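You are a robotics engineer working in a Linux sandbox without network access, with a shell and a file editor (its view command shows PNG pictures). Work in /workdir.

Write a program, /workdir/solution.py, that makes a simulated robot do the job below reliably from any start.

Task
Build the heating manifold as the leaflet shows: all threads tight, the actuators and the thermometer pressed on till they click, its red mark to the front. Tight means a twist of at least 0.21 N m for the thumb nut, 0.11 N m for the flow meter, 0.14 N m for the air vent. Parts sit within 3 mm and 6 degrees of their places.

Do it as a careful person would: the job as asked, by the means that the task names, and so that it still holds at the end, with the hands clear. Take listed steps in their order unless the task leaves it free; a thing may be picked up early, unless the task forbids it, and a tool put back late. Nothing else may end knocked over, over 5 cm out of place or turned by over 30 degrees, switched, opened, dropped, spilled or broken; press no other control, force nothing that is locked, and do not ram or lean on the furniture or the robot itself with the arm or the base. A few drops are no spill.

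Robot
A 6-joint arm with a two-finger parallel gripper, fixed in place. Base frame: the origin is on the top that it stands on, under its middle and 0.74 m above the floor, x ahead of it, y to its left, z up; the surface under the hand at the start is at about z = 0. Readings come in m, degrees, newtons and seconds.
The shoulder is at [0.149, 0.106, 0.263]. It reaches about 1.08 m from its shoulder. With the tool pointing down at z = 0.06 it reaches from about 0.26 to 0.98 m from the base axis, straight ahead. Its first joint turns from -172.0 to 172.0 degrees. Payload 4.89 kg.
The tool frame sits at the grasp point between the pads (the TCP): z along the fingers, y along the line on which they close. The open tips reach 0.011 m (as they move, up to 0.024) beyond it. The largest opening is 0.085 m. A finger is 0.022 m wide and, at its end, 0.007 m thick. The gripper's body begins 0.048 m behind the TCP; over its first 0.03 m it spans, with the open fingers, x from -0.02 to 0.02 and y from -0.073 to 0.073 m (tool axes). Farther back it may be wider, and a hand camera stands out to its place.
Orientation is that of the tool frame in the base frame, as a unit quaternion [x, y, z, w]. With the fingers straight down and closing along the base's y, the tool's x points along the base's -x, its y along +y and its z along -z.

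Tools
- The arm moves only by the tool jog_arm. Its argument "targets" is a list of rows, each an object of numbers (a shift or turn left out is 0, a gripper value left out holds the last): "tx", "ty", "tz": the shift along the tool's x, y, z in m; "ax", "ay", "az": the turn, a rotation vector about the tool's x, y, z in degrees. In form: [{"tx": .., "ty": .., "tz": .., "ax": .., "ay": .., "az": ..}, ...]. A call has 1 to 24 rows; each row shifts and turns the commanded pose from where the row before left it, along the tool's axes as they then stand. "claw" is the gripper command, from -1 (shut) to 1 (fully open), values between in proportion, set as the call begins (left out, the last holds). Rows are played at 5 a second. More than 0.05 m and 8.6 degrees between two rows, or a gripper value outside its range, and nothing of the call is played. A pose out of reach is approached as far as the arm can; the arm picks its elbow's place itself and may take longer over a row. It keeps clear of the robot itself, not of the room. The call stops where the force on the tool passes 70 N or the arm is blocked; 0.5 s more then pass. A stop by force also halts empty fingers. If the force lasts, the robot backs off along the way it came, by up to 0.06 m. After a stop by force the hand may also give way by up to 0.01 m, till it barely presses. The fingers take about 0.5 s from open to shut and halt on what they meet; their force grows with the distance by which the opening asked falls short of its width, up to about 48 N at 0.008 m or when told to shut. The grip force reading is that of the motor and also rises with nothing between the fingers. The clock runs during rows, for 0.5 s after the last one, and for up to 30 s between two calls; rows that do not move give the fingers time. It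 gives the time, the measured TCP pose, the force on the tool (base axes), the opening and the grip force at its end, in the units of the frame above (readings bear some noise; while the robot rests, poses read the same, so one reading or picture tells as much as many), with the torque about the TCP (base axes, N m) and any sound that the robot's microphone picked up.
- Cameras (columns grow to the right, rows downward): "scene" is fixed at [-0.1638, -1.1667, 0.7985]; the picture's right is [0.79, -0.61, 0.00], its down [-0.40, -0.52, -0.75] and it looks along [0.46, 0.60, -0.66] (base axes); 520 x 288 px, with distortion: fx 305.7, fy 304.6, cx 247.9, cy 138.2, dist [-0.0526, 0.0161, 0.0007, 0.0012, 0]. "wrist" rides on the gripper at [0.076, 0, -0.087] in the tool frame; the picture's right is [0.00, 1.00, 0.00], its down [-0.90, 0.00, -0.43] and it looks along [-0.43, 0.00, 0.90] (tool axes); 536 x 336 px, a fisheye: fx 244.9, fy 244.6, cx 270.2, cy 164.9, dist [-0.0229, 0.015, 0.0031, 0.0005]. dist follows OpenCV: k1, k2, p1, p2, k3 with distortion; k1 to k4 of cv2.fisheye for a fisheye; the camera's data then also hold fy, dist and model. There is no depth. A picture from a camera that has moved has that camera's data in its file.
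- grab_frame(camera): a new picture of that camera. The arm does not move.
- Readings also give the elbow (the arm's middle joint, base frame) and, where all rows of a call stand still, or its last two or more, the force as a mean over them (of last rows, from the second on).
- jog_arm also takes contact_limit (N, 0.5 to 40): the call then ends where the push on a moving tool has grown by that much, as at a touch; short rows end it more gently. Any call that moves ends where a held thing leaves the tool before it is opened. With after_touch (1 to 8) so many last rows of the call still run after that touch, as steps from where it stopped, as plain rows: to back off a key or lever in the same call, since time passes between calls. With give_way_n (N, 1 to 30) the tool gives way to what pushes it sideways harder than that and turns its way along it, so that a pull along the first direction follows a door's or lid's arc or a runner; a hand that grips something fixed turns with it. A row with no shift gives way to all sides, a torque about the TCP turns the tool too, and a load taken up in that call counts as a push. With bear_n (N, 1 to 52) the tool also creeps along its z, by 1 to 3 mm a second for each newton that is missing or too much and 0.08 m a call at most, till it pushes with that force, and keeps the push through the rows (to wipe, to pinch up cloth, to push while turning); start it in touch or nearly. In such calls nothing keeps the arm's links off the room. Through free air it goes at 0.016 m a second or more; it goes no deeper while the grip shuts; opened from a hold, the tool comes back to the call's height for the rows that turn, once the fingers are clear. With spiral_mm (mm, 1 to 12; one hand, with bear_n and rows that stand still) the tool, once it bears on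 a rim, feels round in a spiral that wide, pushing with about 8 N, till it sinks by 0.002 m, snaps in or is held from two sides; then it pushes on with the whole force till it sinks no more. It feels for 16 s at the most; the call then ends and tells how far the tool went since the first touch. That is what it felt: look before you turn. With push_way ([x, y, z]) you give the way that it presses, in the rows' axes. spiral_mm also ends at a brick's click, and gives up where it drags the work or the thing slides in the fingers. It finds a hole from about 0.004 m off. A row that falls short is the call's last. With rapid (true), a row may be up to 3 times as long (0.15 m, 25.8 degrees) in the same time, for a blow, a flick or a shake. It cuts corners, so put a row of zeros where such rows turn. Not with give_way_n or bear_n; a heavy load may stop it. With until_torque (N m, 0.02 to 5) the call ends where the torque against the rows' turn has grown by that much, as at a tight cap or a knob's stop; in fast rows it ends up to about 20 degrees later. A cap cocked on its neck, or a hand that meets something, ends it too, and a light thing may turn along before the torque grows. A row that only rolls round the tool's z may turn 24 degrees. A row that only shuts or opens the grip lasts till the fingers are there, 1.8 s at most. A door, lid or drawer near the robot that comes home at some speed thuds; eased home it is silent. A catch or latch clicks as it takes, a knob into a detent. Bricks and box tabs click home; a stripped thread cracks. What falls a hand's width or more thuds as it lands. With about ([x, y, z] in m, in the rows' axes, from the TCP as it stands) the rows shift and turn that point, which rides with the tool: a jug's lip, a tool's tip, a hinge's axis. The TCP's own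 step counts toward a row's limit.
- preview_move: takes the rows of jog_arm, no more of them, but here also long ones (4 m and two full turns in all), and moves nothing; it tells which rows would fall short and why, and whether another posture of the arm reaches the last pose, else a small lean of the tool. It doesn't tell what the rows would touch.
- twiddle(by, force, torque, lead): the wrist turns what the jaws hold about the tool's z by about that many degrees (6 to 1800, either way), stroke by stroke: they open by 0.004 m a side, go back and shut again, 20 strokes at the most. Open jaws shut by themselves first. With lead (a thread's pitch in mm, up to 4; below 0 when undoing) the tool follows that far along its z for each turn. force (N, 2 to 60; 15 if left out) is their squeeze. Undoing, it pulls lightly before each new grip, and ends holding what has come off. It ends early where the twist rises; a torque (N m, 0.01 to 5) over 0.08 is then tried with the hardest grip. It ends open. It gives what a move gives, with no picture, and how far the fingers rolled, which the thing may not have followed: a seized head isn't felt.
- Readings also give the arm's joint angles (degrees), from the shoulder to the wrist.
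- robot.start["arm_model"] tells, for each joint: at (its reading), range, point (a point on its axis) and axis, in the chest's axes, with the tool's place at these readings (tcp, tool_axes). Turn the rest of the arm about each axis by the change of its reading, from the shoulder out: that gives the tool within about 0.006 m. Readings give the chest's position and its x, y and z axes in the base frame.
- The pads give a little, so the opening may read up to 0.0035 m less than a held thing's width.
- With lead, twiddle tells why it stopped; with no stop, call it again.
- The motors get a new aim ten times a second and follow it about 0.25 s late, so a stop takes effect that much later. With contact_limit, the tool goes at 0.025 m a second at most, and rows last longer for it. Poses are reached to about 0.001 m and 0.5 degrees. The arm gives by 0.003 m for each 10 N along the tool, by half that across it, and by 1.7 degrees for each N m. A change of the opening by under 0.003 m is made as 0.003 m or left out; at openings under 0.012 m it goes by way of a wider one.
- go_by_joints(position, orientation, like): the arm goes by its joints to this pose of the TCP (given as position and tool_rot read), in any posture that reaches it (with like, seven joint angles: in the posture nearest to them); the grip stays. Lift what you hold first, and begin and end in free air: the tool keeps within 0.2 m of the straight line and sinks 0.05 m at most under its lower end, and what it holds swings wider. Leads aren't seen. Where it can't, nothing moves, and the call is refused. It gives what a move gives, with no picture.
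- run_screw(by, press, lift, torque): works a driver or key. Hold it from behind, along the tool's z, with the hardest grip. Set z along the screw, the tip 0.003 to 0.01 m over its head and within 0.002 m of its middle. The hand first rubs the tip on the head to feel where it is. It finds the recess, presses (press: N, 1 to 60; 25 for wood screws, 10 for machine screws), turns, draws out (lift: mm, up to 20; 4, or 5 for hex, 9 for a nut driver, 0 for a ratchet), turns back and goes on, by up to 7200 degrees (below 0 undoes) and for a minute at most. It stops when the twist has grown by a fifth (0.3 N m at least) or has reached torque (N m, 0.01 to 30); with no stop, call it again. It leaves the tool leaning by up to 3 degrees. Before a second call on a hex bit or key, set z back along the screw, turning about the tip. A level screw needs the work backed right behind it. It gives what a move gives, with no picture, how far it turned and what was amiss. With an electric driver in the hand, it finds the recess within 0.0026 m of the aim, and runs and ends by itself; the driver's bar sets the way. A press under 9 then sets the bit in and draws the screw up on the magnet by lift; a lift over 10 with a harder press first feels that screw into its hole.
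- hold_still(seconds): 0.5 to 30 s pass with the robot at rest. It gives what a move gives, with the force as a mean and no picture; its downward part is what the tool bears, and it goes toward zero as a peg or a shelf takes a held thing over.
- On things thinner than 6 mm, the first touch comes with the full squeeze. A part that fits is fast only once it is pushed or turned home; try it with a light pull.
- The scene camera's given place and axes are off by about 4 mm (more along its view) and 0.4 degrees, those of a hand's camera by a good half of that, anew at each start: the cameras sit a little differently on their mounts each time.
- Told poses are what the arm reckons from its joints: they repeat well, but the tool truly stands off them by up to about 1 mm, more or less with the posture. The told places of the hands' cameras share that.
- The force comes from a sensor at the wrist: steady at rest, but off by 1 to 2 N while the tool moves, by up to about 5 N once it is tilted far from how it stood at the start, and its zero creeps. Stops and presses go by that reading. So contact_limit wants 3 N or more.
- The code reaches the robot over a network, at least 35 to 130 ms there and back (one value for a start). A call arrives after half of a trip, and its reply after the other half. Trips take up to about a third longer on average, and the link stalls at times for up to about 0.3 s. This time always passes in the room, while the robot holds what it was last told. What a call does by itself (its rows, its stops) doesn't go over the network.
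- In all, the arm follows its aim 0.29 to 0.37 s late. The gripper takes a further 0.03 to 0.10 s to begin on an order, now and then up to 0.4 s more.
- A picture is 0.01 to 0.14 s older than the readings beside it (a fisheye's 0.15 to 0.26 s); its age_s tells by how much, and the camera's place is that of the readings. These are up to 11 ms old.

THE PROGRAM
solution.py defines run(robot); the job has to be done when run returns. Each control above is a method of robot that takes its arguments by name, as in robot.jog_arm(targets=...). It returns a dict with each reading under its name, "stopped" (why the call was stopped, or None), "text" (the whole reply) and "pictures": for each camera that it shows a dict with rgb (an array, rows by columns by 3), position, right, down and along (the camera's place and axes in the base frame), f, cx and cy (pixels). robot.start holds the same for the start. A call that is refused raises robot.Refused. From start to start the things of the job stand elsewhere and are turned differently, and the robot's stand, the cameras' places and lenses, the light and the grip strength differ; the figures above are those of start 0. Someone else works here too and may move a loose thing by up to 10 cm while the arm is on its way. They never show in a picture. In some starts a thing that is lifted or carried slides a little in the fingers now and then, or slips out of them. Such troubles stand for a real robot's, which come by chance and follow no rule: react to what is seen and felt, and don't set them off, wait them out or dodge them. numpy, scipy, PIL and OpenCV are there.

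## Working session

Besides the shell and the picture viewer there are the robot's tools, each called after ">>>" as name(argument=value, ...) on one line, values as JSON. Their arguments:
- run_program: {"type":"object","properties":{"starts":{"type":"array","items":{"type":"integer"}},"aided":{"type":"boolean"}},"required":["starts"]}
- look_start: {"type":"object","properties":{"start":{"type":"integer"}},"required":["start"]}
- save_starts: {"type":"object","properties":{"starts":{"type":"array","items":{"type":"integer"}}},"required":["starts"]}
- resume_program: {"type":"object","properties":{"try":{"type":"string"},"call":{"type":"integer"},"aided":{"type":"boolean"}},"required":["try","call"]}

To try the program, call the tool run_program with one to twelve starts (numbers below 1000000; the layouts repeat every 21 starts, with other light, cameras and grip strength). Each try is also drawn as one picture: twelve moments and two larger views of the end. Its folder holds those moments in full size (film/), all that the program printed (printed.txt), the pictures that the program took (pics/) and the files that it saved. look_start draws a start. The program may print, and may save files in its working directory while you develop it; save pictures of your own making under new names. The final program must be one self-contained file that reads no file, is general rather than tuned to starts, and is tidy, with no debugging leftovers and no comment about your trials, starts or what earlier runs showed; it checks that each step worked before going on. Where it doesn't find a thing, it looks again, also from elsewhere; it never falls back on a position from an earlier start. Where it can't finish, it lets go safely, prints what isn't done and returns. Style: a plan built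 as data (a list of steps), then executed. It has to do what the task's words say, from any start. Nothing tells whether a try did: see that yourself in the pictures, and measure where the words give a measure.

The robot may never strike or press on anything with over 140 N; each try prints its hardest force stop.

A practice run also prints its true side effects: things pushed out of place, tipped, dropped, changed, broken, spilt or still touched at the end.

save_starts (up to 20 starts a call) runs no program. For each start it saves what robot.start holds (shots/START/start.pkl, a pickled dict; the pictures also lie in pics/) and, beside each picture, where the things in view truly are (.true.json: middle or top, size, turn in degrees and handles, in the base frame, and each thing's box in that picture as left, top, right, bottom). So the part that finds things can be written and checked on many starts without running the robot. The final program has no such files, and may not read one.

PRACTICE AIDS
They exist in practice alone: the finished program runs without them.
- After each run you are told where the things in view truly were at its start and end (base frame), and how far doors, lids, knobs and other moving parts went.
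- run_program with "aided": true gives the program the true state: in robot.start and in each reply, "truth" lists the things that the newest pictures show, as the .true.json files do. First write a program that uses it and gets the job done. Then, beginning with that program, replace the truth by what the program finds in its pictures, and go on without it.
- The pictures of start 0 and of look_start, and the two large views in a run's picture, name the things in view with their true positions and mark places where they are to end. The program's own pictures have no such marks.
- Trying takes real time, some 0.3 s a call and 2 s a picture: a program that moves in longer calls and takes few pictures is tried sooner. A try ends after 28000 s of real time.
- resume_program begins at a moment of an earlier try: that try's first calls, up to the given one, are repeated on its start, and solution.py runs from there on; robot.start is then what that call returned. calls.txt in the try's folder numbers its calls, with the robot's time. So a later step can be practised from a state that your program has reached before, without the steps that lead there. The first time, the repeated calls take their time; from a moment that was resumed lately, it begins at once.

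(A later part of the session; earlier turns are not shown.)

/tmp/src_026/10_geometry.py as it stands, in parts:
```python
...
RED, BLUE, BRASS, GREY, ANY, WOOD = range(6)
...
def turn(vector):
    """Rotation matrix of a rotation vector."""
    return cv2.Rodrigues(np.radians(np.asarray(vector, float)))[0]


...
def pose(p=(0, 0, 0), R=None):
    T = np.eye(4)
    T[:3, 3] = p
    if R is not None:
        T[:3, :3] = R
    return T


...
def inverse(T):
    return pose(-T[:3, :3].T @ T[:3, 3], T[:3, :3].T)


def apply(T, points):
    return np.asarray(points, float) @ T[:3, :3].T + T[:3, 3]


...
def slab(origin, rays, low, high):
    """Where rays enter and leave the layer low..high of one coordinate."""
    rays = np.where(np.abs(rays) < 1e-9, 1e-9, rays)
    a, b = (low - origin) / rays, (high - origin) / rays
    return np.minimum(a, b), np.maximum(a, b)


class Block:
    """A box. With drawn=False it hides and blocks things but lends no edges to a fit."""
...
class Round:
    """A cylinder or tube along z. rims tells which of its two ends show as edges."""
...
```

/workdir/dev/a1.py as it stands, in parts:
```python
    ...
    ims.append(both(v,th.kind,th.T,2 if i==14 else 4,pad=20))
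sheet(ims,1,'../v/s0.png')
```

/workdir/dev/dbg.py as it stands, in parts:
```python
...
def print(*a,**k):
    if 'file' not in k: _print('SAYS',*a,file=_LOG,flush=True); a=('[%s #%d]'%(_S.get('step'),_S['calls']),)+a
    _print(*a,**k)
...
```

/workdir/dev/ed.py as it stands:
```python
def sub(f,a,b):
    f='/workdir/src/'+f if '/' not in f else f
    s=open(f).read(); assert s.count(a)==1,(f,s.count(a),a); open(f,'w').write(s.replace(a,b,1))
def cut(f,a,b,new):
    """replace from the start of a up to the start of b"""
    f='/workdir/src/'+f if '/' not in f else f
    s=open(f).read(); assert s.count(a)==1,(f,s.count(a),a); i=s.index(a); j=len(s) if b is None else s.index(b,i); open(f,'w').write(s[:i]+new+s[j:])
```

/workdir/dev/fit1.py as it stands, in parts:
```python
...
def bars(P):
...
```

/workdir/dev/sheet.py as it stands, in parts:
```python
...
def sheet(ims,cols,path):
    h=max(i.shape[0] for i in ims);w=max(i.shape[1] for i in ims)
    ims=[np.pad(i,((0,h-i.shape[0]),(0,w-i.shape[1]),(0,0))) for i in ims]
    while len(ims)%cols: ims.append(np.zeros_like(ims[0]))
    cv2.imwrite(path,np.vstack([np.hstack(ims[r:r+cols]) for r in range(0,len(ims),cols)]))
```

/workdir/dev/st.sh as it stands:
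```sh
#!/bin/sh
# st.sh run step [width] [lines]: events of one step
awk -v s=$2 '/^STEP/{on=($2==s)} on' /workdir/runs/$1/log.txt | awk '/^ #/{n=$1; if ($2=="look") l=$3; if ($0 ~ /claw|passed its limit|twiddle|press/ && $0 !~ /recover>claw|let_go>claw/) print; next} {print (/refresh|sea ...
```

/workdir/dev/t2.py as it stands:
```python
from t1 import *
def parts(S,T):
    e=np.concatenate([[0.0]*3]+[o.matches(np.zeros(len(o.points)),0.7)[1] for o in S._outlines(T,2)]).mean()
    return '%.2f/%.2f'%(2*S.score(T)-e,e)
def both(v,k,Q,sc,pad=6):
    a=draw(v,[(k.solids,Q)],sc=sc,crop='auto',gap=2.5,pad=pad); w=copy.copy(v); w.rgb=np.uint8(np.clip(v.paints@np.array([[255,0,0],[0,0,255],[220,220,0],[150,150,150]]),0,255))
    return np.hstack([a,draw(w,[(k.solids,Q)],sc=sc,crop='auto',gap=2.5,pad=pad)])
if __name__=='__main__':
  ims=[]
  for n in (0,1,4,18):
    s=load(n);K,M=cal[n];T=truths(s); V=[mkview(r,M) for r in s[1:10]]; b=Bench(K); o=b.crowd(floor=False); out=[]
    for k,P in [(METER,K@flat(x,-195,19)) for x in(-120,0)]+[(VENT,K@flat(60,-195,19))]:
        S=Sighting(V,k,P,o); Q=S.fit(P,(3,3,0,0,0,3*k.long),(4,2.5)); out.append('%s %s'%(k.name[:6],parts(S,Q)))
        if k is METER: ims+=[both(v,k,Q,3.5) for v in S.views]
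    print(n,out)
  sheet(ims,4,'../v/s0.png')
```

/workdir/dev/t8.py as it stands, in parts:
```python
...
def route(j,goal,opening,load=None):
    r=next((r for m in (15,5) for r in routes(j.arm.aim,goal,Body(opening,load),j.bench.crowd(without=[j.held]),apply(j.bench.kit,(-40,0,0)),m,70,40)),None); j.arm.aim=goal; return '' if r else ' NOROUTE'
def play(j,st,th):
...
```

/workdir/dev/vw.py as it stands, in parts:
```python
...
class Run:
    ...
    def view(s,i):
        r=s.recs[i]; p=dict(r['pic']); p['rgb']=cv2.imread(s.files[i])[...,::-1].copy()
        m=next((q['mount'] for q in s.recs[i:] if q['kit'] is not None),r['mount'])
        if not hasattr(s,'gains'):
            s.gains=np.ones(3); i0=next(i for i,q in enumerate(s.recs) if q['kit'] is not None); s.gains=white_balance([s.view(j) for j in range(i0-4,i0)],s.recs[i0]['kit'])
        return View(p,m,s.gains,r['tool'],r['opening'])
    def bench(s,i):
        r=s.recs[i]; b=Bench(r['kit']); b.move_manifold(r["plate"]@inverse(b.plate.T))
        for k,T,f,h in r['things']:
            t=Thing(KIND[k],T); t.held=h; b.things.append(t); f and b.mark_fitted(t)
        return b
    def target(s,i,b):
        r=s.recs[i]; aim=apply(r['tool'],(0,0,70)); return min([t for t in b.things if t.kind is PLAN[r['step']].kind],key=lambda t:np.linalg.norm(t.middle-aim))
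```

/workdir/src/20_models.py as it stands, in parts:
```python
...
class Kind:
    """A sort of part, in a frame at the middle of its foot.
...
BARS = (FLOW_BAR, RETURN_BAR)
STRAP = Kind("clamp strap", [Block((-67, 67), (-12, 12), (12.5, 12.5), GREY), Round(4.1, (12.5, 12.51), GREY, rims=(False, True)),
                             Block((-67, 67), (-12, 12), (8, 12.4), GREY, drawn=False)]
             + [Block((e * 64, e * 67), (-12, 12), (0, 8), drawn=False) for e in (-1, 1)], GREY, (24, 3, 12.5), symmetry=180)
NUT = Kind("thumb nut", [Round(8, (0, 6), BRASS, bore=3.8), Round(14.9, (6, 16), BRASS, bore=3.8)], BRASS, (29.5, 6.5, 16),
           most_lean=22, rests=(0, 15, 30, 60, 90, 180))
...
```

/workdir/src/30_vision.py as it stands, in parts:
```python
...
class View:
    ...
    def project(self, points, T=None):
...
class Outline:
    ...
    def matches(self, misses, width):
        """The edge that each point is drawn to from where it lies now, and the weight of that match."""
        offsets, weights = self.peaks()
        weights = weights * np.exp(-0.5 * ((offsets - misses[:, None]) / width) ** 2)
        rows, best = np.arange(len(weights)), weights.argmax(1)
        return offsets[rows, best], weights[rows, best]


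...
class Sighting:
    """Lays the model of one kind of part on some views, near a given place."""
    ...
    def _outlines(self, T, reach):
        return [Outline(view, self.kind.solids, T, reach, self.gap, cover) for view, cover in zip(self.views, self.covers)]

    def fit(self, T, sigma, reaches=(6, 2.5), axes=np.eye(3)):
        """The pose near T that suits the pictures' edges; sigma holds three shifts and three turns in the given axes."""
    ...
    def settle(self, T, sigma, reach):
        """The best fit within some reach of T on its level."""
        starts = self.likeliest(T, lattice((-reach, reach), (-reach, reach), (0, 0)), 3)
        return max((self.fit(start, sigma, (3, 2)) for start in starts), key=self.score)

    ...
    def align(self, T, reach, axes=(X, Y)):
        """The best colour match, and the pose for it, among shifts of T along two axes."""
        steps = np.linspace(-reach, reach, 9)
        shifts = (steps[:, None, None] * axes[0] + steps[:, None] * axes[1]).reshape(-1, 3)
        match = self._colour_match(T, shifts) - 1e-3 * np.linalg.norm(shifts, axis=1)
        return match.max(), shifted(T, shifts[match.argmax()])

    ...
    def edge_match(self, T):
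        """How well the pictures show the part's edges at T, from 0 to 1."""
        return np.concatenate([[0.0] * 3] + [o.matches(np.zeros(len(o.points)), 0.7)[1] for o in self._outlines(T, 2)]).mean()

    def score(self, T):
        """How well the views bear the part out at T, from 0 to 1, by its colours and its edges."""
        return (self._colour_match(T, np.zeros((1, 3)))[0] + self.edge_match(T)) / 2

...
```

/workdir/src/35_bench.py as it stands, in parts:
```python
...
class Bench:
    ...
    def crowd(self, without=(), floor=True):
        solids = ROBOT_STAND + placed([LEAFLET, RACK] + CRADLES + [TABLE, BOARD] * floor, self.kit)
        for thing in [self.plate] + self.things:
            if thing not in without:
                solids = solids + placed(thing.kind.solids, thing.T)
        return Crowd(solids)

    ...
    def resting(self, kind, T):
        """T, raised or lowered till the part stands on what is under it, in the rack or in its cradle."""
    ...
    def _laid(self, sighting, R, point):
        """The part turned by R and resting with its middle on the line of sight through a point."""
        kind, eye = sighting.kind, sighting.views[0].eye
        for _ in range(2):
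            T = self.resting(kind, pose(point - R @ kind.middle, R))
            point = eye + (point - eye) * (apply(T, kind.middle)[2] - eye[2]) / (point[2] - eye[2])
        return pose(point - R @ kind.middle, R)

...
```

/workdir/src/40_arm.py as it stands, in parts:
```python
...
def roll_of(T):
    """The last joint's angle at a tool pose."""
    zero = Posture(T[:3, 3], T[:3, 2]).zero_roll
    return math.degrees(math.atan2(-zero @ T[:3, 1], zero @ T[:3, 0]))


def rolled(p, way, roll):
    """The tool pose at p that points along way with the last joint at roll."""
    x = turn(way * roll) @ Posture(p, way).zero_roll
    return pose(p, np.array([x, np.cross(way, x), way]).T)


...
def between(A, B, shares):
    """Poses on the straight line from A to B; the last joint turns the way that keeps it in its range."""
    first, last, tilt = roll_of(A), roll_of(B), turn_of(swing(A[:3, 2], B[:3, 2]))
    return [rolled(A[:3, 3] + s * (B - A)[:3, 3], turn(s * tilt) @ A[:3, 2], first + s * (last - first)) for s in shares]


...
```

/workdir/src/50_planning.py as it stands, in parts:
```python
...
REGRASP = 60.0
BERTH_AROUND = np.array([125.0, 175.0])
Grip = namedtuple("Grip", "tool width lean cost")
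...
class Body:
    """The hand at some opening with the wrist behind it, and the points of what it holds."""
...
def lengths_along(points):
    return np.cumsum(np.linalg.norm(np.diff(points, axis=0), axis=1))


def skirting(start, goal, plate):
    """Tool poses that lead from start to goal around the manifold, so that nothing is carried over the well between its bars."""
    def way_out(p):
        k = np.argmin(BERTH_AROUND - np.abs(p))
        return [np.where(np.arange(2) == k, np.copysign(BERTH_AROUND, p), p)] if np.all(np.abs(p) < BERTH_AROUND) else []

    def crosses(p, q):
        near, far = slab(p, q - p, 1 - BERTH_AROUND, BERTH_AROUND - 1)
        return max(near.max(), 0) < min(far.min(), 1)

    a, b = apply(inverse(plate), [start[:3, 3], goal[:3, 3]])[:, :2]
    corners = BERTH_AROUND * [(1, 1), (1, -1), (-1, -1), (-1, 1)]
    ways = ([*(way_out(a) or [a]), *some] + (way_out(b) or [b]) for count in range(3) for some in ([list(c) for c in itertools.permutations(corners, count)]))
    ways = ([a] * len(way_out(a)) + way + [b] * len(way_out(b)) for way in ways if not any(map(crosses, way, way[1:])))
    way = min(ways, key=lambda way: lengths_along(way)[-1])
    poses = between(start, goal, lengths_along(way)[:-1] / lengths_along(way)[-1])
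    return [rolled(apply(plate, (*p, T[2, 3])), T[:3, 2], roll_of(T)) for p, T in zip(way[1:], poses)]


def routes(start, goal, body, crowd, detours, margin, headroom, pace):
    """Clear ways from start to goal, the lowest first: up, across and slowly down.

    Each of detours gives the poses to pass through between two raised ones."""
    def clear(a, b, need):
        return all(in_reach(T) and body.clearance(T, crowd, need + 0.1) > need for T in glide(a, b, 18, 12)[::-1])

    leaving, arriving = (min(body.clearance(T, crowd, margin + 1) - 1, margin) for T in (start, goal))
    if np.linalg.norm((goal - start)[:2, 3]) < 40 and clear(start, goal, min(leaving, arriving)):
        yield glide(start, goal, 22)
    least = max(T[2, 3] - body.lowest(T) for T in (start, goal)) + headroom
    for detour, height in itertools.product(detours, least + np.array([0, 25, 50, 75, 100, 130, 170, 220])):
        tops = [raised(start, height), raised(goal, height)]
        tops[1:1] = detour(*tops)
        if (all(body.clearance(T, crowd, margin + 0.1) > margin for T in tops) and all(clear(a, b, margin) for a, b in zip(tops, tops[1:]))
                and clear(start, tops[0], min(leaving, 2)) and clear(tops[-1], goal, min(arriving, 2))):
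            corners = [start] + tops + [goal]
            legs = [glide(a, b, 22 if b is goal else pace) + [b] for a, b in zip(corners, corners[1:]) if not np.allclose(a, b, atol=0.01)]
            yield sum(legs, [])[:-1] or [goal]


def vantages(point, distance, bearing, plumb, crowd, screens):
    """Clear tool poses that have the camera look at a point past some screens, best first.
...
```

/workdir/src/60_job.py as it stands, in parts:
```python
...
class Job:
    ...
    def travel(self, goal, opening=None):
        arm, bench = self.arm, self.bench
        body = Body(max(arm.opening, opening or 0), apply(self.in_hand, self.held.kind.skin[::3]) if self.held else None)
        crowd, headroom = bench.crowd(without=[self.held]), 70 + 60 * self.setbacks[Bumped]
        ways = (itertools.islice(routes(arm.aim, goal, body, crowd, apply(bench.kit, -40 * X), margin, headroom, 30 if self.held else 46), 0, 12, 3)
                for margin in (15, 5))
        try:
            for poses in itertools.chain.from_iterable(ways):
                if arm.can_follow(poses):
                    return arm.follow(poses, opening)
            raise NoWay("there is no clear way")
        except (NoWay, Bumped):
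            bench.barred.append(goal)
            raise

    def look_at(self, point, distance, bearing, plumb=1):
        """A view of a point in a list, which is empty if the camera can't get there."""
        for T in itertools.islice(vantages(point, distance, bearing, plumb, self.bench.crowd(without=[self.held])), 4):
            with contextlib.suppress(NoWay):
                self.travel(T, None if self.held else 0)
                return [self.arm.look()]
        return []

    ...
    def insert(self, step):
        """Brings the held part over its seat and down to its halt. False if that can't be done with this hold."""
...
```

```bash
cd /workdir/dev; cat > e.py <<'EOF'
from ed import *
cut('50_planning.py','def skirting(','def routes(','''def skirting(plate, start, goal):
    """Tool poses that lead from start to goal around the manifold, so that nothing is carried over the well between its bars."""
    def outside(p):
        return np.where(np.arange(2) == np.argmin(SKIRT - np.abs(p)), np.copysign(np.maximum(SKIRT, np.abs(p)), p), p)

    def crosses(p, q):
        near, far = slab(p, q - p, 1 - SKIRT, SKIRT - 1)
        return max(near.max(), 0) < min(far.min(), 1)

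    a, b = apply(inverse(plate), [start[:3, 3], goal[:3, 3]])[:, :2]
    corners = SKIRT * [(1, 1), (1, -1), (-1, -1), (-1, 1)]
    ways = ([outside(a), *some, outside(b)] for count in range(3) for some in itertools.permutations(corners, count))
    way = min((way for way in ways if not any(map(crosses, way, way[1:]))), key=lambda way: lengths_along(way)[-1])
    lengths = lengths_along([a, *way, b])
    return [rolled(apply(plate, (*p, T[2, 3])), T[:3, 2], roll_of(T)) for p, T in zip(way, between(start, goal, lengths / max(lengths[-1], 1)))]


def directly(start, goal):
    return []


def by_way_of(point, start, goal):
    return [rolled(point + Z * min(start[2, 3], goal[2, 3]), -Z, (roll_of(start) + roll_of(goal)) / 2)]


''')
sub('50_planning.py','BERTH_AROUND = np.array([125.0, 175.0])','SKIRT = np.array([125.0, 175.0])')
sub('60_job.py','''        ways = (itertools.islice(routes(arm.aim, goal, body, crowd, apply(bench.kit, -40 * X), margin, headroom, 30 if self.held else 46), 0, 12, 3)
                for margin in (15, 5))
''','''        detours = [directly, functools.partial(by_way_of, apply(bench.kit, -40 * X))]
        if self.held and self.held.kind not in BARS:
            detours.insert(0, functools.partial(skirting, bench.plate.T))
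        ways = (itertools.islice(routes(arm.aim, goal, body, crowd, detours, margin, headroom, 30 if self.held else 46), 0, None, 3) for margin in (15, 5))
''')
sub('60_job.py','''        for T in itertools.islice(vantages(point, distance, bearing, plumb, self.bench.crowd(without=[self.held])), 4):
''','''        crowd, screens = self.bench.crowd(without=[self.held]), self.bench.supports.solids
        for T in itertools.islice(vantages(point, distance, bearing, plumb, crowd, screens), 4):
''')
sub('/workdir/dev/t8.py',"""    r=next((r for m in (15,5) for r in routes(j.arm.aim,goal,Body(opening,load),j.bench.crowd(without=[j.held]),apply(j.bench.kit,(-40,0,0)),m,70,40)),None); j.arm.aim=goal; return '' if r else ' NOROUTE'""",
"""    D=[directly,functools.partial(by_way_of,apply(j.bench.kit,(-40,0,0)))]; sk=j.held and j.held.kind not in BARS
    args=lambda D,m:(j.arm.aim,goal,Body(opening,load),j.bench.crowd(without=[j.held]),D,m,70,30)
    r=sk and next(routes(*args([functools.partial(skirting,j.bench.plate.T)],15)),None); out=' NOSKIRT'*bool(sk and not r)
    if r and os.environ.get('V'): print(j.held.kind.name,len(r),'top %.0f/%.0f'%(max(T[2,3] for T in r),goal[2,3]),[np.round(apply(inverse(j.bench.kit),a[:3,3])).astype(int).tolist() for a,b in zip(r,r[1:]) if np.allclose(a,b,atol=.01)])
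    r=r or next((r for m in (15,5) for r in routes(*args(D,m))),None); j.arm.aim=goal; return out if r else ' NOROUTE'""")
EOF
python e.py; export OMP_NUM_THREADS=1 OPENBLAS_NUM_THREADS=1; V=1 python t8.py 1 > /tmp/a.txt 2>&1 & V=1 python t8.py 9 >/tmp/b.txt 2>&1; wait; cat /tmp/a.txt /tmp/b.txt | sed 's/, /,/g'
```

```text
clamp strap 21 top 147/139 [[-76,405,147],[-76,405,147],[7,175,147],[7,115,147]]
clamp strap 39 top 141/141 [[121,458,131],[121,458,131],[125,175,134],[125,-175,139],[0,-175,140]]
thumb nut 32 top 145/145 [[168,-321,101],[168,-321,101],[125,175,133],[0,175,142]]
thumb nut 15 top 145/145 [[2,-318,126],[2,-318,126],[0,-175,140]]
flow meter 26 top 153/153 [[-120,-195,143],[-120,-195,143],[125,-175,147],[125,25,151]]
flow meter 21 top 153/153 [[0,-195,143],[0,-195,143],[125,-175,146],[125,-25,150]]
flow meter 21 top 153/153 [[-60,-195,143],[-60,-195,143],[125,-175,148],[125,-75,150]]
lock ring 25 top 191/191 [[-87,-255,101],[-87,-255,101],[125,-175,141],[125,25,177]]
lock ring 21 top 191/191 [[30,-242,126],[30,-242,126],[125,-175,148],[125,-25,176]]
air vent 26 top 160/160 [[60,-195,125],[60,-195,125],[-125,-175,138],[-125,75,155]]
thermometer 32 top 150/150 [[119,-195,109],[119,-195,109],[125,-175,111],[125,75,140]]
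adapter ring 31 top 173/138 [[84,-317,173],[84,-317,173],[-125,-175,173],[-125,25,173],[-45,25,173]]
adapter ring 18 top 138/138 [[-253,-234,98],[-253,-234,98],[-125,-25,128]]
adapter ring 26 top 140/140 [[156,-374,100],[156,-374,100],[-125,-175,126],[-125,-70,134]]
valve actuator 30 top 193/159 [[-90,-399,194],[-90,-399,193],[-125,-175,193],[-125,25,193],[-45,25,194]]
valve actuator 29 top 193/159 [[-4,-390,194],[-4,-390,193],[-125,-175,193],[-125,-25,193],[-45,-25,194]]
valve actuator 30 top 195/160 [[90,-394,195],[90,-394,195],[-125,-175,195],[-125,-70,195],[-44,-70,195]]
1 4 s clamp  t0 l30 c30/2 | lock r t90 l60 c60/1 NOSKIRT
clamp strap 22 top 149/137 [[-201,125,149],[-201,125,149],[-125,175,149],[-12,175,149],[-12,115,149]]
clamp strap 41 top 156/143 [[60,453,156],[60,453,156],[125,175,156],[125,-175,156],[15,-175,156],[15,-115,156]]
thumb nut 34 top 146/146 [[53,-272,126],[53,-272,126],[125,-175,129],[125,175,140],[0,175,144]]
thumb nut 16 top 146/146 [[154,-242,126],[154,-242,126],[0,-175,140]]
flow meter 24 top 153/153 [[-61,-195,143],[-61,-195,143],[125,-175,147],[125,25,151]]
flow meter 25 top 153/153 [[-120,-196,143],[-120,-196,143],[125,-175,148],[125,-25,151]]
flow meter 19 top 153/153 [[-4,-196,143],[-4,-196,143],[125,-175,147],[125,-75,150]]
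lock ring 28 top 191/191 [[-194,-224,101],[-194,-224,101],[125,-175,149],[125,25,179]]
lock ring 29 top 191/191 [[-166,-98,101],[-166,-98,101],[-125,-175,115],[125,-175,155],[125,-25,178]]
lock ring 24 top 193/193 [[179,-436,102],[179,-436,102],[125,-87,175]]
air vent 26 top 160/160 [[59,-195,125],[59,-195,125],[-125,-175,138],[-125,75,155]]
thermometer 32 top 150/150 [[119,-192,109],[119,-192,109],[125,-175,111],[125,75,140]]
adapter ring 27 top 173/138 [[-23,-274,173],[-23,-274,173],[-125,-175,173],[-125,25,173],[-45,25,173]]
adapter ring 27 top 138/138 [[161,-296,98],[161,-296,98],[-125,-175,121],[-125,-25,132]]
adapter ring 19 top 138/138 [[-163,-353,98],[-163,-353,98],[-125,-75,129]]
valve actuator 32 top 195/160 [[81,-387,195],[81,-387,195],[-125,-175,195],[-125,28,195],[-48,28,195]]
valve actuator 30 top 194/160 [[-3,-397,195],[-3,-397,194],[-125,-175,194],[-125,-27,194],[-46,-27,195]]
valve actuator 27 top 193/159 [[-93,-389,193],[-93,-389,193],[-125,-175,193],[-125,-75,193],[-45,-75,193]]
9 5 s clamp  t11 l12 c36/2 | lock r t0 l40 c55/4
```

```bash
cd /workdir/dev; ./st.sh 026_start40 3 170 14; ./st.sh 026_start51 2 170 40;  ./st.sh 026_start51 3 170 30; ./st.sh 026_start51 4 170 14
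```

```text
STEP 3 clamp strap cpu 25
 v27 r 0.78 [-47,427,16] true-est [0.1,1.9,-3.4] tilt 7/5
 v28 r 0.80 [-47,427,17] true-est [0.2,2.1,-4] tilt 8/5
 v29 r 0.80 [-46,428,12] true-est [-0.2,0.4,0.6] tilt 5/5
 #127 t198 take>claw [-39.6,414.1,39.1] r8 l24 F [0,-1,2] w24.0/40 
 took lean 30 cost 48.0 in hand [0.2,0,36.3]
DROPPED clamp strap 16 25 [1,31,153]
 #132 t206 insert>travel>claw [1,31,153.4] r-44 l26 F [1,0,0] w15.2/0 
!! dropped
 newcomer [[-4,103,39]]
 v32 search 3 missing [] clamp 0.73 [-27,139,22] t0
!! there is none that the hand can get at
!! there is none that the hand can get at
 v37 search 5 missing ['clamp strap'] flow m 0.84 [-119,-195,50] t0 | thermo 0.82 [121,-194,28] t0 | lock r 0.80 [-210,-175,11] t0 | lock r 0.80 [-38,-243,23] t0 | valve 
STEP 2 clamp strap cpu 50
 v20 r 0.76 [-188,117,15] true-est [-0.5,0.2,-2] tilt 7/5
 v21 r 0.71 [-188,117,13] true-est [-0.2,0.2,-0.3] tilt 7/5
 v22 r 0.71 [-188,117,13] true-est [-0.2,0.2,-0.3] tilt 7/5
 #97 t170 take>claw [-191,117.5,35] r-67 l6 F [-1,0,0] w24.1/41 
 took lean 0 cost 0 in hand [-0.3,0,27.9]
 hold [0.1,0.4,28] lean 0.3 true-est [0.3,-0.6,-0.9] tilt 0/3
 host True [-0.31,-0.23,0] 0.23 no truth
 confirm 0.65 true-est [0.2,-0.3,0.7] tilt 0/0 
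STEP 3 clamp strap cpu 53
 v26 r 0.70 [60,437,18] true-est [1.9,-0.5,-5.1] tilt 0/5
 v27 r 0.69 [61,435,13] true-est [0.1,0.2,-0.3] tilt 6/5
 #126 t214 take>claw [60.5,437.7,38.7] r-98 l6 F [-1,0,0] w24.1/43 
 took lean 0 cost 18.0 in hand [0,0,31.5]
!! it slipped out of the fingers
 newcomer [[-1,184,12]]
 v30 search 3 missing [] clamp 0.72 [33,186,18] t0
 v31 r 0.72 [35,185,18] true-est [-0.3,-0.6,0.9] tilt 0/180
 #150 t253 take>claw [82.4,186.8,39.2] r-53 l12 F [0,0,0] w14.8/0 
 #151 t255 take>claw [82.3,186.7,39.2] r-53 l12 F [0,0,0] w38.1/0 
!! the fingers missed it
 v32 r 0.00 [35,185,18] true-est [24.7,-74.6,57.9] tilt 0/0
 v34 r 0.00 [35,185,18] true-est [24.7,-74.6,57.9] tilt 0/0
 newcomer []
 v37 search 3 missing [] clamp 0.75 [21,283,18] t0
!! it isn't where it was
 v38 r 0.68 [18,284,18] true-est [2.9,3.5,0.9] tilt 0/180
 #183 t298 take>claw [17,283.9,40.3] r-59 l0 F [-1,0,4] w12.9/0 stopped in row 2: the held thing left the tool; 
!! it slipped out of the fingers
 v39 r 0.70 [19,278,18] true-est [2.5,1.9,0.9] tilt 0/180
 #191 t308 take>claw [19.4,277.8,37.7] r-62 l0 F [-1,0,0] w24.1/40 
 took lean 0 cost 0 in hand [0,0,25.7]
 hold [-0.2,0.2,29.9] lean 0.2 true-est [2.4,2,4.6] tilt 0/180
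 host True [-0.46,0.38,0] -0.05 no truth
 hold [-0.5,0.5,30.3] lean 0.1 true-est [2.2,1.6,5.2] tilt 0/180
 host True [-0.11,0.15,0] -0.11 no truth
 #204 t326 insert>feel_round>press [-2.6,-114.4,107.5] r-77 l0 F [-3,0,4] w24.1/41 the tool went since the first touch: [-0.0009,0.0007,-0.0148] ; stopped in row 5: it sa
!! it doesn't go in
 hold [-1.5,0.7,31.1] lean 0.2 true-est [1.3,1,5.8] tilt 0/180
STEP 4 thumb nut cpu 69
 v45 r 0.79 [55,-273,20] true-est [-0.7,0.6,0.2] tilt 0/0
 #232 t371 take>claw [54.9,-272.7,42.7] r59 l0 F [-1,-1,0] w29.1/40 
 took lean 0 cost 0 in hand [0,0,30.7]
 hold [-0.2,0.5,30.8] lean 0.2 true-est [-0.2,-0.3,0.8] tilt 0/0
 host True [-0.58,0.41,0] -0.00 no truth
 #242 t402 insert>feel_round>press [0.3,117.4,118.8] r-53 l1 F [0,-1,5] w27.2/42 the tool went since the first touch: [-0.001,0.0019,-0.0014]
 #244 t457 screw>twiddle [-1.5,117.4,114.8] r126 l2 F [0,0,-1] w41.2/0 fingers rolled: 900.0 ; strokes: 6
 #245 t519 screw>twiddle [-2,117.8,109.6] r126 l1 F [-1,0,-1] w41.2/0 fingers rolled: 900.0 ; strokes: 6
 #246 t554 screw>twiddle [-2.2,117.8,107.7] r91 l1 F [0,0,-1] w41.2/0 fingers rolled: 348.0 ; strokes: 4 ; stopped: the twist at the wrist rose to the torque asked for
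 #247 t555 screw>claw [-2.2,117.8,107.8] r91 l1 F [0,0,-1] w41.2/0 
 confirm 0.77 true-est [-3.1,0.6,0.2] tilt 0/0 
```

```bash
cd /workdir/runs; for d in 0*_start*; do [ -f $d/log.txt ] || continue; awk -v d=$d '/^STEP/{s=$3; w=0} (/DROPPED clamp/ || (/left the tool/ && s=="clamp")){w=1; l=substr($0,1,60)} w&&/refresh clamp/{print d,l,"=>",$0; w=0}' $d/log.txt; done | sed 's/>follow//; s/refresh clamp strap//' | cut -c1-190; cd ../dev;  cat > e.py <<'EOF'
from vw import *
R=Run('026_start51'); ims=[]
for i in (29,30,31,37,38,40):
    im=cv2.imread(R.files[i]); cv2.putText(im,f'{i} '+R.recs[i]['who'][-22:],(5,330),0,0.5,(0,255,0),1); ims.append(im)
sheet(ims,3,'../v/s0.png')
EOF
python e.py
```

```text
015_start1  #71 t106 insert>travel [-75.0, 405.3, 63.2] r-33 l30 =>    0.89 [-83.0, 407.0, 18.0] true-est [-0.3, -0.2, 0.8] tilt 0/0
020_start15 DROPPED clamp strap 6 15 [-46.0, 314.0, 117.0] =>    0.90 [-53.0, 360.0, 18.0] true-est [-0.3, -0.9, 0.6] tilt 0/0
020_start16 DROPPED clamp strap 3 23 [67.0, 406.0, 132.0] =>    0.87 [91.0, 428.0, 13.0] true-est [-0.5, -0.4, 0.1] tilt 5/5
020_start8 DROPPED clamp strap 12 15 [10.0, 141.0, 138.0] =>    0.86 [-22.0, 195.0, 18.0] true-est [-0.2, 0.2, 0.7] tilt 0/0
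026_start40  #88 t141 fetch>take>claw [-51.7, 418.1, 43.9] r-5 l33 F [-0 =>    0.84 [97.0, 411.0, 19.0] true-est [0.3, -0.1, -0.4] tilt 3/0
026_start43 DROPPED clamp strap 12 17 [-2.0, 140.0, 146.0] =>    0.85 [-22.0, 195.0, 18.0] true-est [0.2, -0.2, 0.8] tilt 0/0
026_start44  #116 t184 insert>travel [108.5, 267.3, 152.4] r105 l =>    0.81 [124.0, 320.0, 43.0] true-est [1.6, -0.9, -4.6] tilt 9/12
026_start45 DROPPED clamp strap 19 26 [19.0, -30.0, 155.0] =>    0.82 [29.0, -10.0, 88.0] true-est [0.1, -0.8, -1.8] tilt 14/19
026_start47  #95 t154 fetch>take [-76.8, 405.9, 61.2] r-34 l30 F  =>    0.89 [-83.0, 405.0, 18.0] true-est [-0.3, -0.2, 0.7] tilt 0/0
026_start48 DROPPED clamp strap 15 25 [25.0, 57.0, 144.0] =>    0.55 [39.0, 99.0, 95.0] true-est [8.6, -3.3, -15.2] tilt 0/14
026_start51  #129 t219 insert>travel [26.2, 124.8, 154.4] r-86 l2 =>    0.72 [35.0, 185.0, 18.0] true-est [-0.3, -0.6, 0.9] tilt 0/180
026_start51  #183 t298 fetch>take>claw [17.0, 283.9, 40.3] r-59 l0 F [-1 =>    0.70 [19.0, 278.0, 18.0] true-est [2.5, 1.9, 0.9] tilt 0/180
```

View /workdir/v/s0.png

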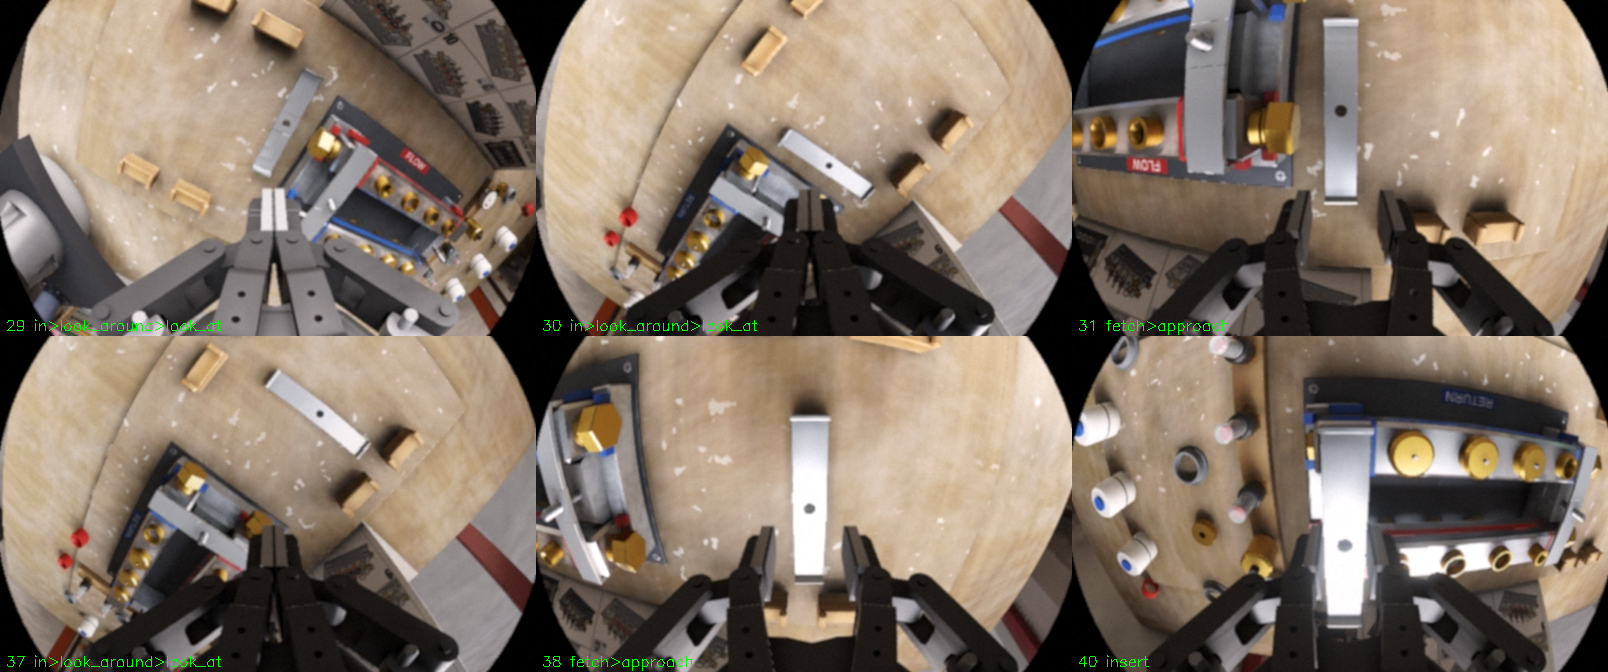

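```bash
cd /workdir/dev; cat > e.py <<'EOF'
from ed import *
cut('20_models.py','STRAP = Kind(','NUT = Kind(','''UNDERSIDE = [Block((-63, 63), (-11.4, 11.4), (8, 8), GREY), Round(4.1, (7.99, 8), GREY, rims=(True, False)),
             Block((-66.4, -64), (-11.4, 11.4), (0, 0)), Block((64, 66.4), (-11.4, 11.4), (0, 0))]
STRAP = Kind("clamp strap", [Block((-67, 67), (-12, 12), (12.5, 12.5), GREY), Round(4.1, (12.5, 12.51), GREY, rims=(False, True)),
                             Block((-67, 67), (-12, 12), (8, 12.4), GREY, drawn=False)] + UNDERSIDE
             + [Block((e * 64, e * 67), (-12, 12), (0, 8), drawn=False) for e in (-1, 1)], GREY, (24, 3, 12.5), symmetry=180, rests=(0, 60, 70))
''')
EOF
python e.py; cat > t19.py <<'EOF'
from vw import *
import glob
for d in sorted(glob.glob('/workdir/runs/'+sys.argv[1])):
    R=Run(d.split('/')[-1]); out=[]
    for i,r in enumerate(R.recs):
        if r['step'] in (2,3) and r['who']=='fetch>approach' or d.endswith('026_start51') and i in (29,30,37):
            b=R.bench(i); c=[t for t in r['truth'] if t['name']=='clamp strap']
            th=R.target(i,b) if 'fetch' in r['who'] else R.target(i+1+(i==29),R.bench(i+1+(i==29)))
            if not c: continue
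            t=min(c,key=lambda t:np.linalg.norm(np.array(t['centre'])*1000-th.middle))
            if np.linalg.norm(np.array(t['centre'])*1000-th.middle)>20: continue
            s=Sighting([R.view(i)],STRAP,th.T,b.crowd(without=[x for x in b.things if x.kind is STRAP and not x.fitted],floor=False)); sc=[]
            for F in (np.eye(3),turn(X*180)):
                T=s.align(b._laid(s,th.T[:3,:3]@F,th.middle),12)[1]
                T=s.settle(b.resting(STRAP,T),(3,3,0,0,0,5),6); T=s.fit(b.resting(STRAP,T),(3,3,0,0,0,5),(2.5,)); sc.append(s.score(T))
            out.append('t%d %.2f%+.2f'%(t['tilt'],sc[0],sc[1]-sc[0]))
    print(d[-11:],' | '.join(out),flush=True)
EOF
export OMP_NUM_THREADS=1; python t19.py '026*' >/tmp/a.txt & python t19.py '025*' > /tmp/b.txt; wait; cat /tmp/a.txt /tmp/b.txt
```

```text
026_start40 t5 0.69-0.14 | t5 0.76-0.17 | t0 0.84-0.21 | t5 0.76-0.16 | t5 0.83-0.15
026_start42 t0 0.89-0.26 | t6 0.80-0.15 | t6 0.79-0.19
026_start43 t0 0.91-0.25 | t0 0.83-0.23 | t5 0.81-0.19 | t5 0.82-0.16 | t0 0.82-0.19 | t0 0.67-0.10 | t0 0.66-0.07 | t0 0.68-0.07
026_start44 t0 0.89-0.24 | t5 0.84-0.16 | t5 0.87-0.22 | t12 0.79-0.11 | t12 0.78-0.12
026_start45 t0 0.89-0.25 | t5 0.79-0.14 | t5 0.83-0.18 | t19 0.80-0.14 | t19 0.85-0.23
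026_start47 t0 0.88-0.24 | t0 0.87-0.23 | t5 0.81-0.19 | t5 0.82-0.19
026_start48 t0 0.88-0.24 | t0 0.84-0.20 | t14 0.47-0.01 | t14 0.46-0.01 | t14 0.47-0.02 | t14 0.57-0.01 | t14 0.61+0.05 | t0 0.60+0.01 | t0 0.81-0.21
026_start51 t5 0.73-0.13 | t5 0.67-0.13 | t5 0.64-0.12 | t5 0.70-0.06 | t180 0.73-0.01 | t180 0.78-0.08 | t180 0.71-0.03 | t0 0.69-0.07 | t180 0.67-0.08 | t180 0.67-0.04
025_start18 t0 0.86-0.23 | t5 0.81-0.15 | t5 0.82-0.18
025_start23 t0 0.85-0.20 | t5 0.78-0.13 | t5 0.85-0.20
025_start24 t0 0.90-0.24 | t5 0.80-0.15 | t5 0.85-0.18
025_start25 t6 0.77-0.19 | t6 0.79-0.19
025_start26 t0 0.85-0.21 | t5 0.80-0.18 | t5 0.80-0.19
025_start27 t0 0.83-0.23 | t0 0.82-0.20
025_start28 t0 0.81-0.20 | t8 0.72-0.16 | t8 0.80-0.19
025_start30 t5 0.71-0.11 | t5 0.81-0.16
025_start33 t0 0.84-0.19 | t5 0.77-0.14 | t5 0.78-0.15
025_start34 t5 0.73-0.12 | t5 0.79-0.21 | t5 0.80-0.22 | t5 0.75-0.20 | t5 0.78-0.24 | t5 0.81-0.21 | t5 0.82-0.22
025_start38 t0 0.86-0.22 | t5 0.72-0.14
025_start39 t0 0.90-0.25 | t5 0.88-0.19 | t5 0.88-0.22
```

```bash
cd /workdir/dev; cat > e.py <<'EOF'
from vw import *
R=Run('026_start51'); ims=[]
for i in (30,31,38,39):
    r=R.recs[i]; b=R.bench(i+1); th=R.target(i+1,b); t=min([t for t in r['truth'] if t['name']=='clamp strap'],key=lambda t:-t['tilt']); print(t)
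    v=R.view(i); c=np.array(t['centre'])*1000
    s=Sighting([v],STRAP,th.T,b.crowd(without=[x for x in b.things if x.kind is STRAP and not x.fitted],floor=False))
    Rm=turn(Z*t['yaw'])@turn(X*180); T=b.resting(STRAP,pose(c-Rm@STRAP.middle,Rm)); T=s.fit(T,(3,3,0,0,0,5),(3,2.5)); print(apply(T,STRAP.middle)-c,s.score(T),s.edge_match(T))
    U=s.fit(b.resting(STRAP,pose(c-STRAP.middle,turn(Z*t['yaw']))),(3,3,0,0,0,5),(4,3,2.5)); print('  up',apply(U,STRAP.middle)-c,s.score(U),s.edge_match(U))
    m=np.int32(v.project(c)); K=4
    for P in (T,U):
        im=cv2.resize(cv2.imread(R.files[i]),None,fx=K,fy=K,interpolation=cv2.INTER_CUBIC); o=s._outlines(P,2)[0]; w=o.matches(np.zeros(len(o.points)),0.7)[1]
        for q,x in zip(o.pixels,w): cv2.circle(im,tuple(np.int32((q+0.5)*K)),2,(0,int(255*x),int(255*(1-x))),-1)
        im=np.pad(im,((500,500),(500,500),(0,0))); ims.append(im[m[1]*K+500-460:m[1]*K+500+420,m[0]*K+500-(200 if i==30 else 90):m[0]*K+500+(200 if i==30 else 90)])
cv2.imwrite('../v/s0.png',np.hstack(ims))
EOF
python e.py
```

```text
{'name': 'clamp strap', 'centre': [0.488, 0.013, 0.019], 'size': [0.024, 0.134, 0.013], 'yaw': -42.0, 'tilt': 180, 'foot_top_z': [0.012, 0.025]}
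[-0.99730208  0.05052553  3.07401886] 0.1524382005223094 0.07743915323032081
  up [-0.06992009  3.26405109  3.08401886] 0.15595520357551307 0.07947628108560911
{'name': 'clamp strap', 'centre': [0.488, 0.013, 0.019], 'size': [0.024, 0.134, 0.013], 'yaw': -42.0, 'tilt': 180, 'foot_top_z': [0.012, 0.025]}
[0.29067688 0.32293133 3.07401886] 0.1698993111853588 0.15148760000456243
  up [0.31277675 0.33391753 3.08401886] 0.1539782220735434 0.11699062084732036
{'name': 'clamp strap', 'centre': [0.409, 0.075, 0.019], 'size': [0.024, 0.134, 0.013], 'yaw': -41.0, 'tilt': 180, 'foot_top_z': [0.012, 0.025]}
[ 0.07041377 -0.01968716 -0.91598114] 0.13212091763421466 0.08995913935216361
  up [-0.84287456  0.10523663 -0.91598114] 0.1036215575234872 0.03534740397643087
{'name': 'clamp strap', 'centre': [0.414, 0.07, 0.019], 'size': [0.024, 0.134, 0.013], 'yaw': -39.0, 'tilt': 180, 'foot_top_z': [0.012, 0.025]}
[-0.13441883  0.39282044 -0.91598114] 0.12823964085745707 0.08116899919810522
  up [-0.80215834 -0.41722532 -0.91598114] 0.10710428240909571 0.039634249425660295
```

View /workdir/v/s0.png

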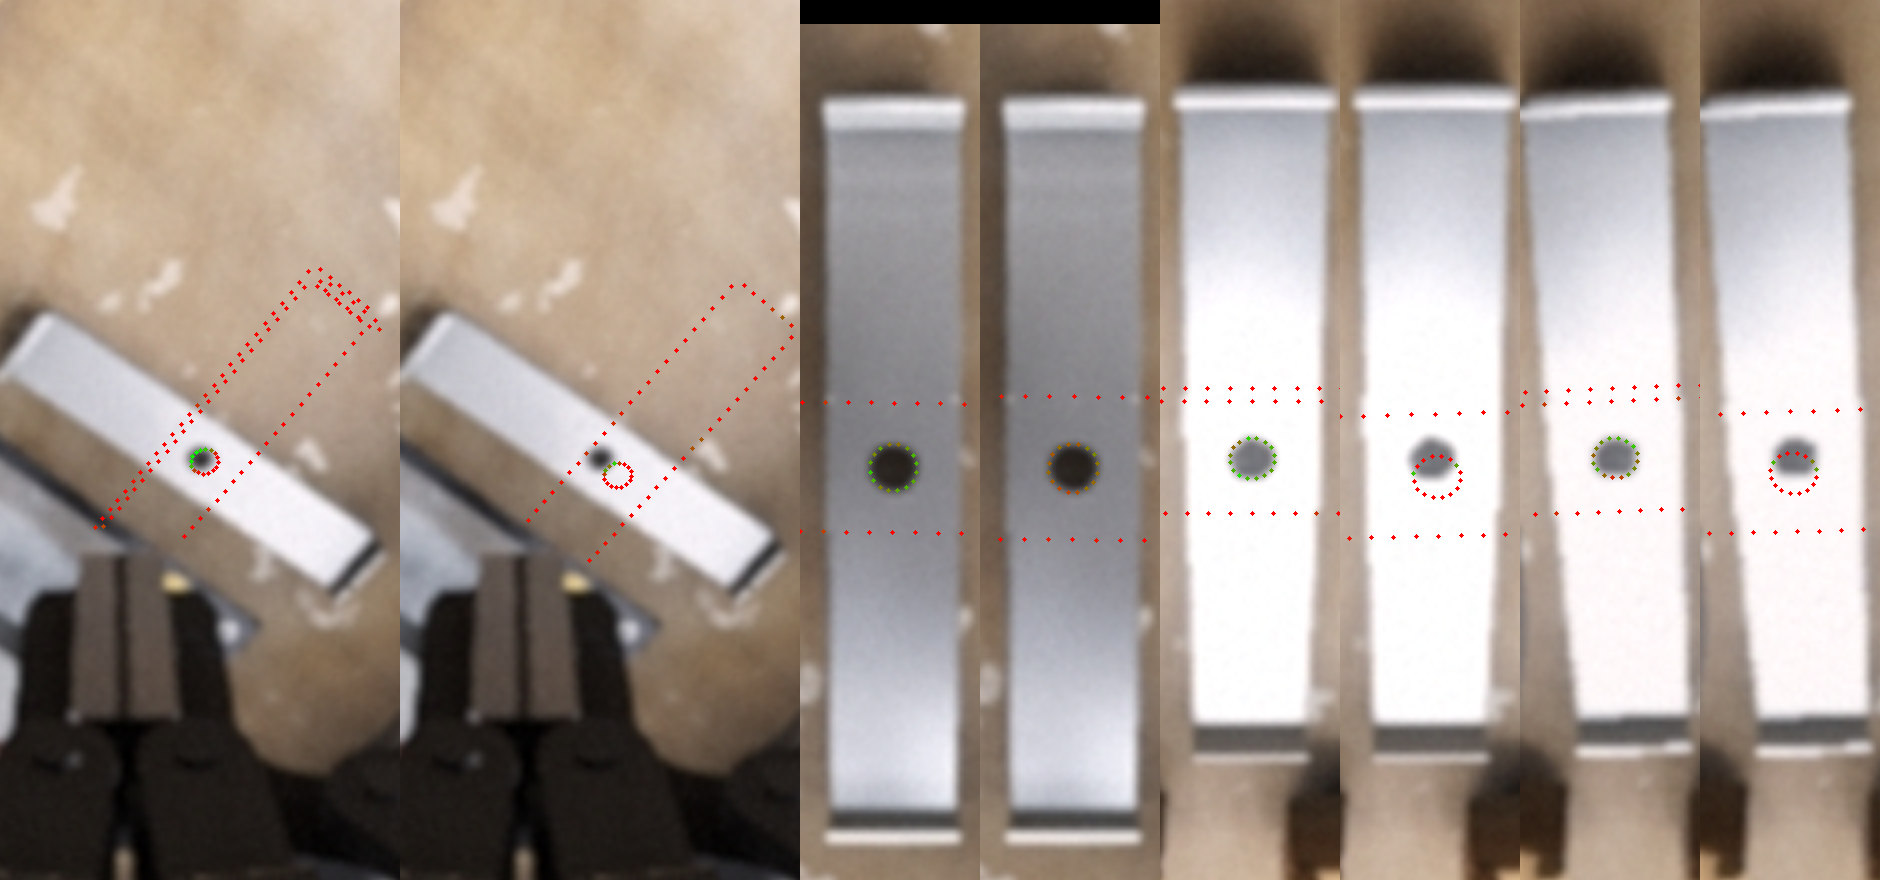

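```bash
cd /workdir/dev; sed -i "s/Z\*t\['yaw'\]/Z*(90+t['yaw'])/g; s/for i in (30,31,38,39)/for i in (30,31,38)/" e.py; python e.py | grep -v name
```

```text
[ 0.89892357 -0.38268817 -0.91598114] 0.6948987985655399 0.5214360816188087
  up [-2.73881959  0.17137834 -0.91598114] 0.7800435865206308 0.657493840630181
[ 0.22398285 -0.00765995 -0.91598114] 0.674689225532721 0.40974499572853923
  up [ 0.32572488  0.58818065 -0.91598114] 0.7043432576175055 0.46316806341068867
[ 0.4665585   0.55912424 -0.91598114] 0.6144192634605584 0.40637729086557994
  up [-0.20137859 -0.23059563 -0.91598114] 0.6489592265931071 0.432742910556062
```

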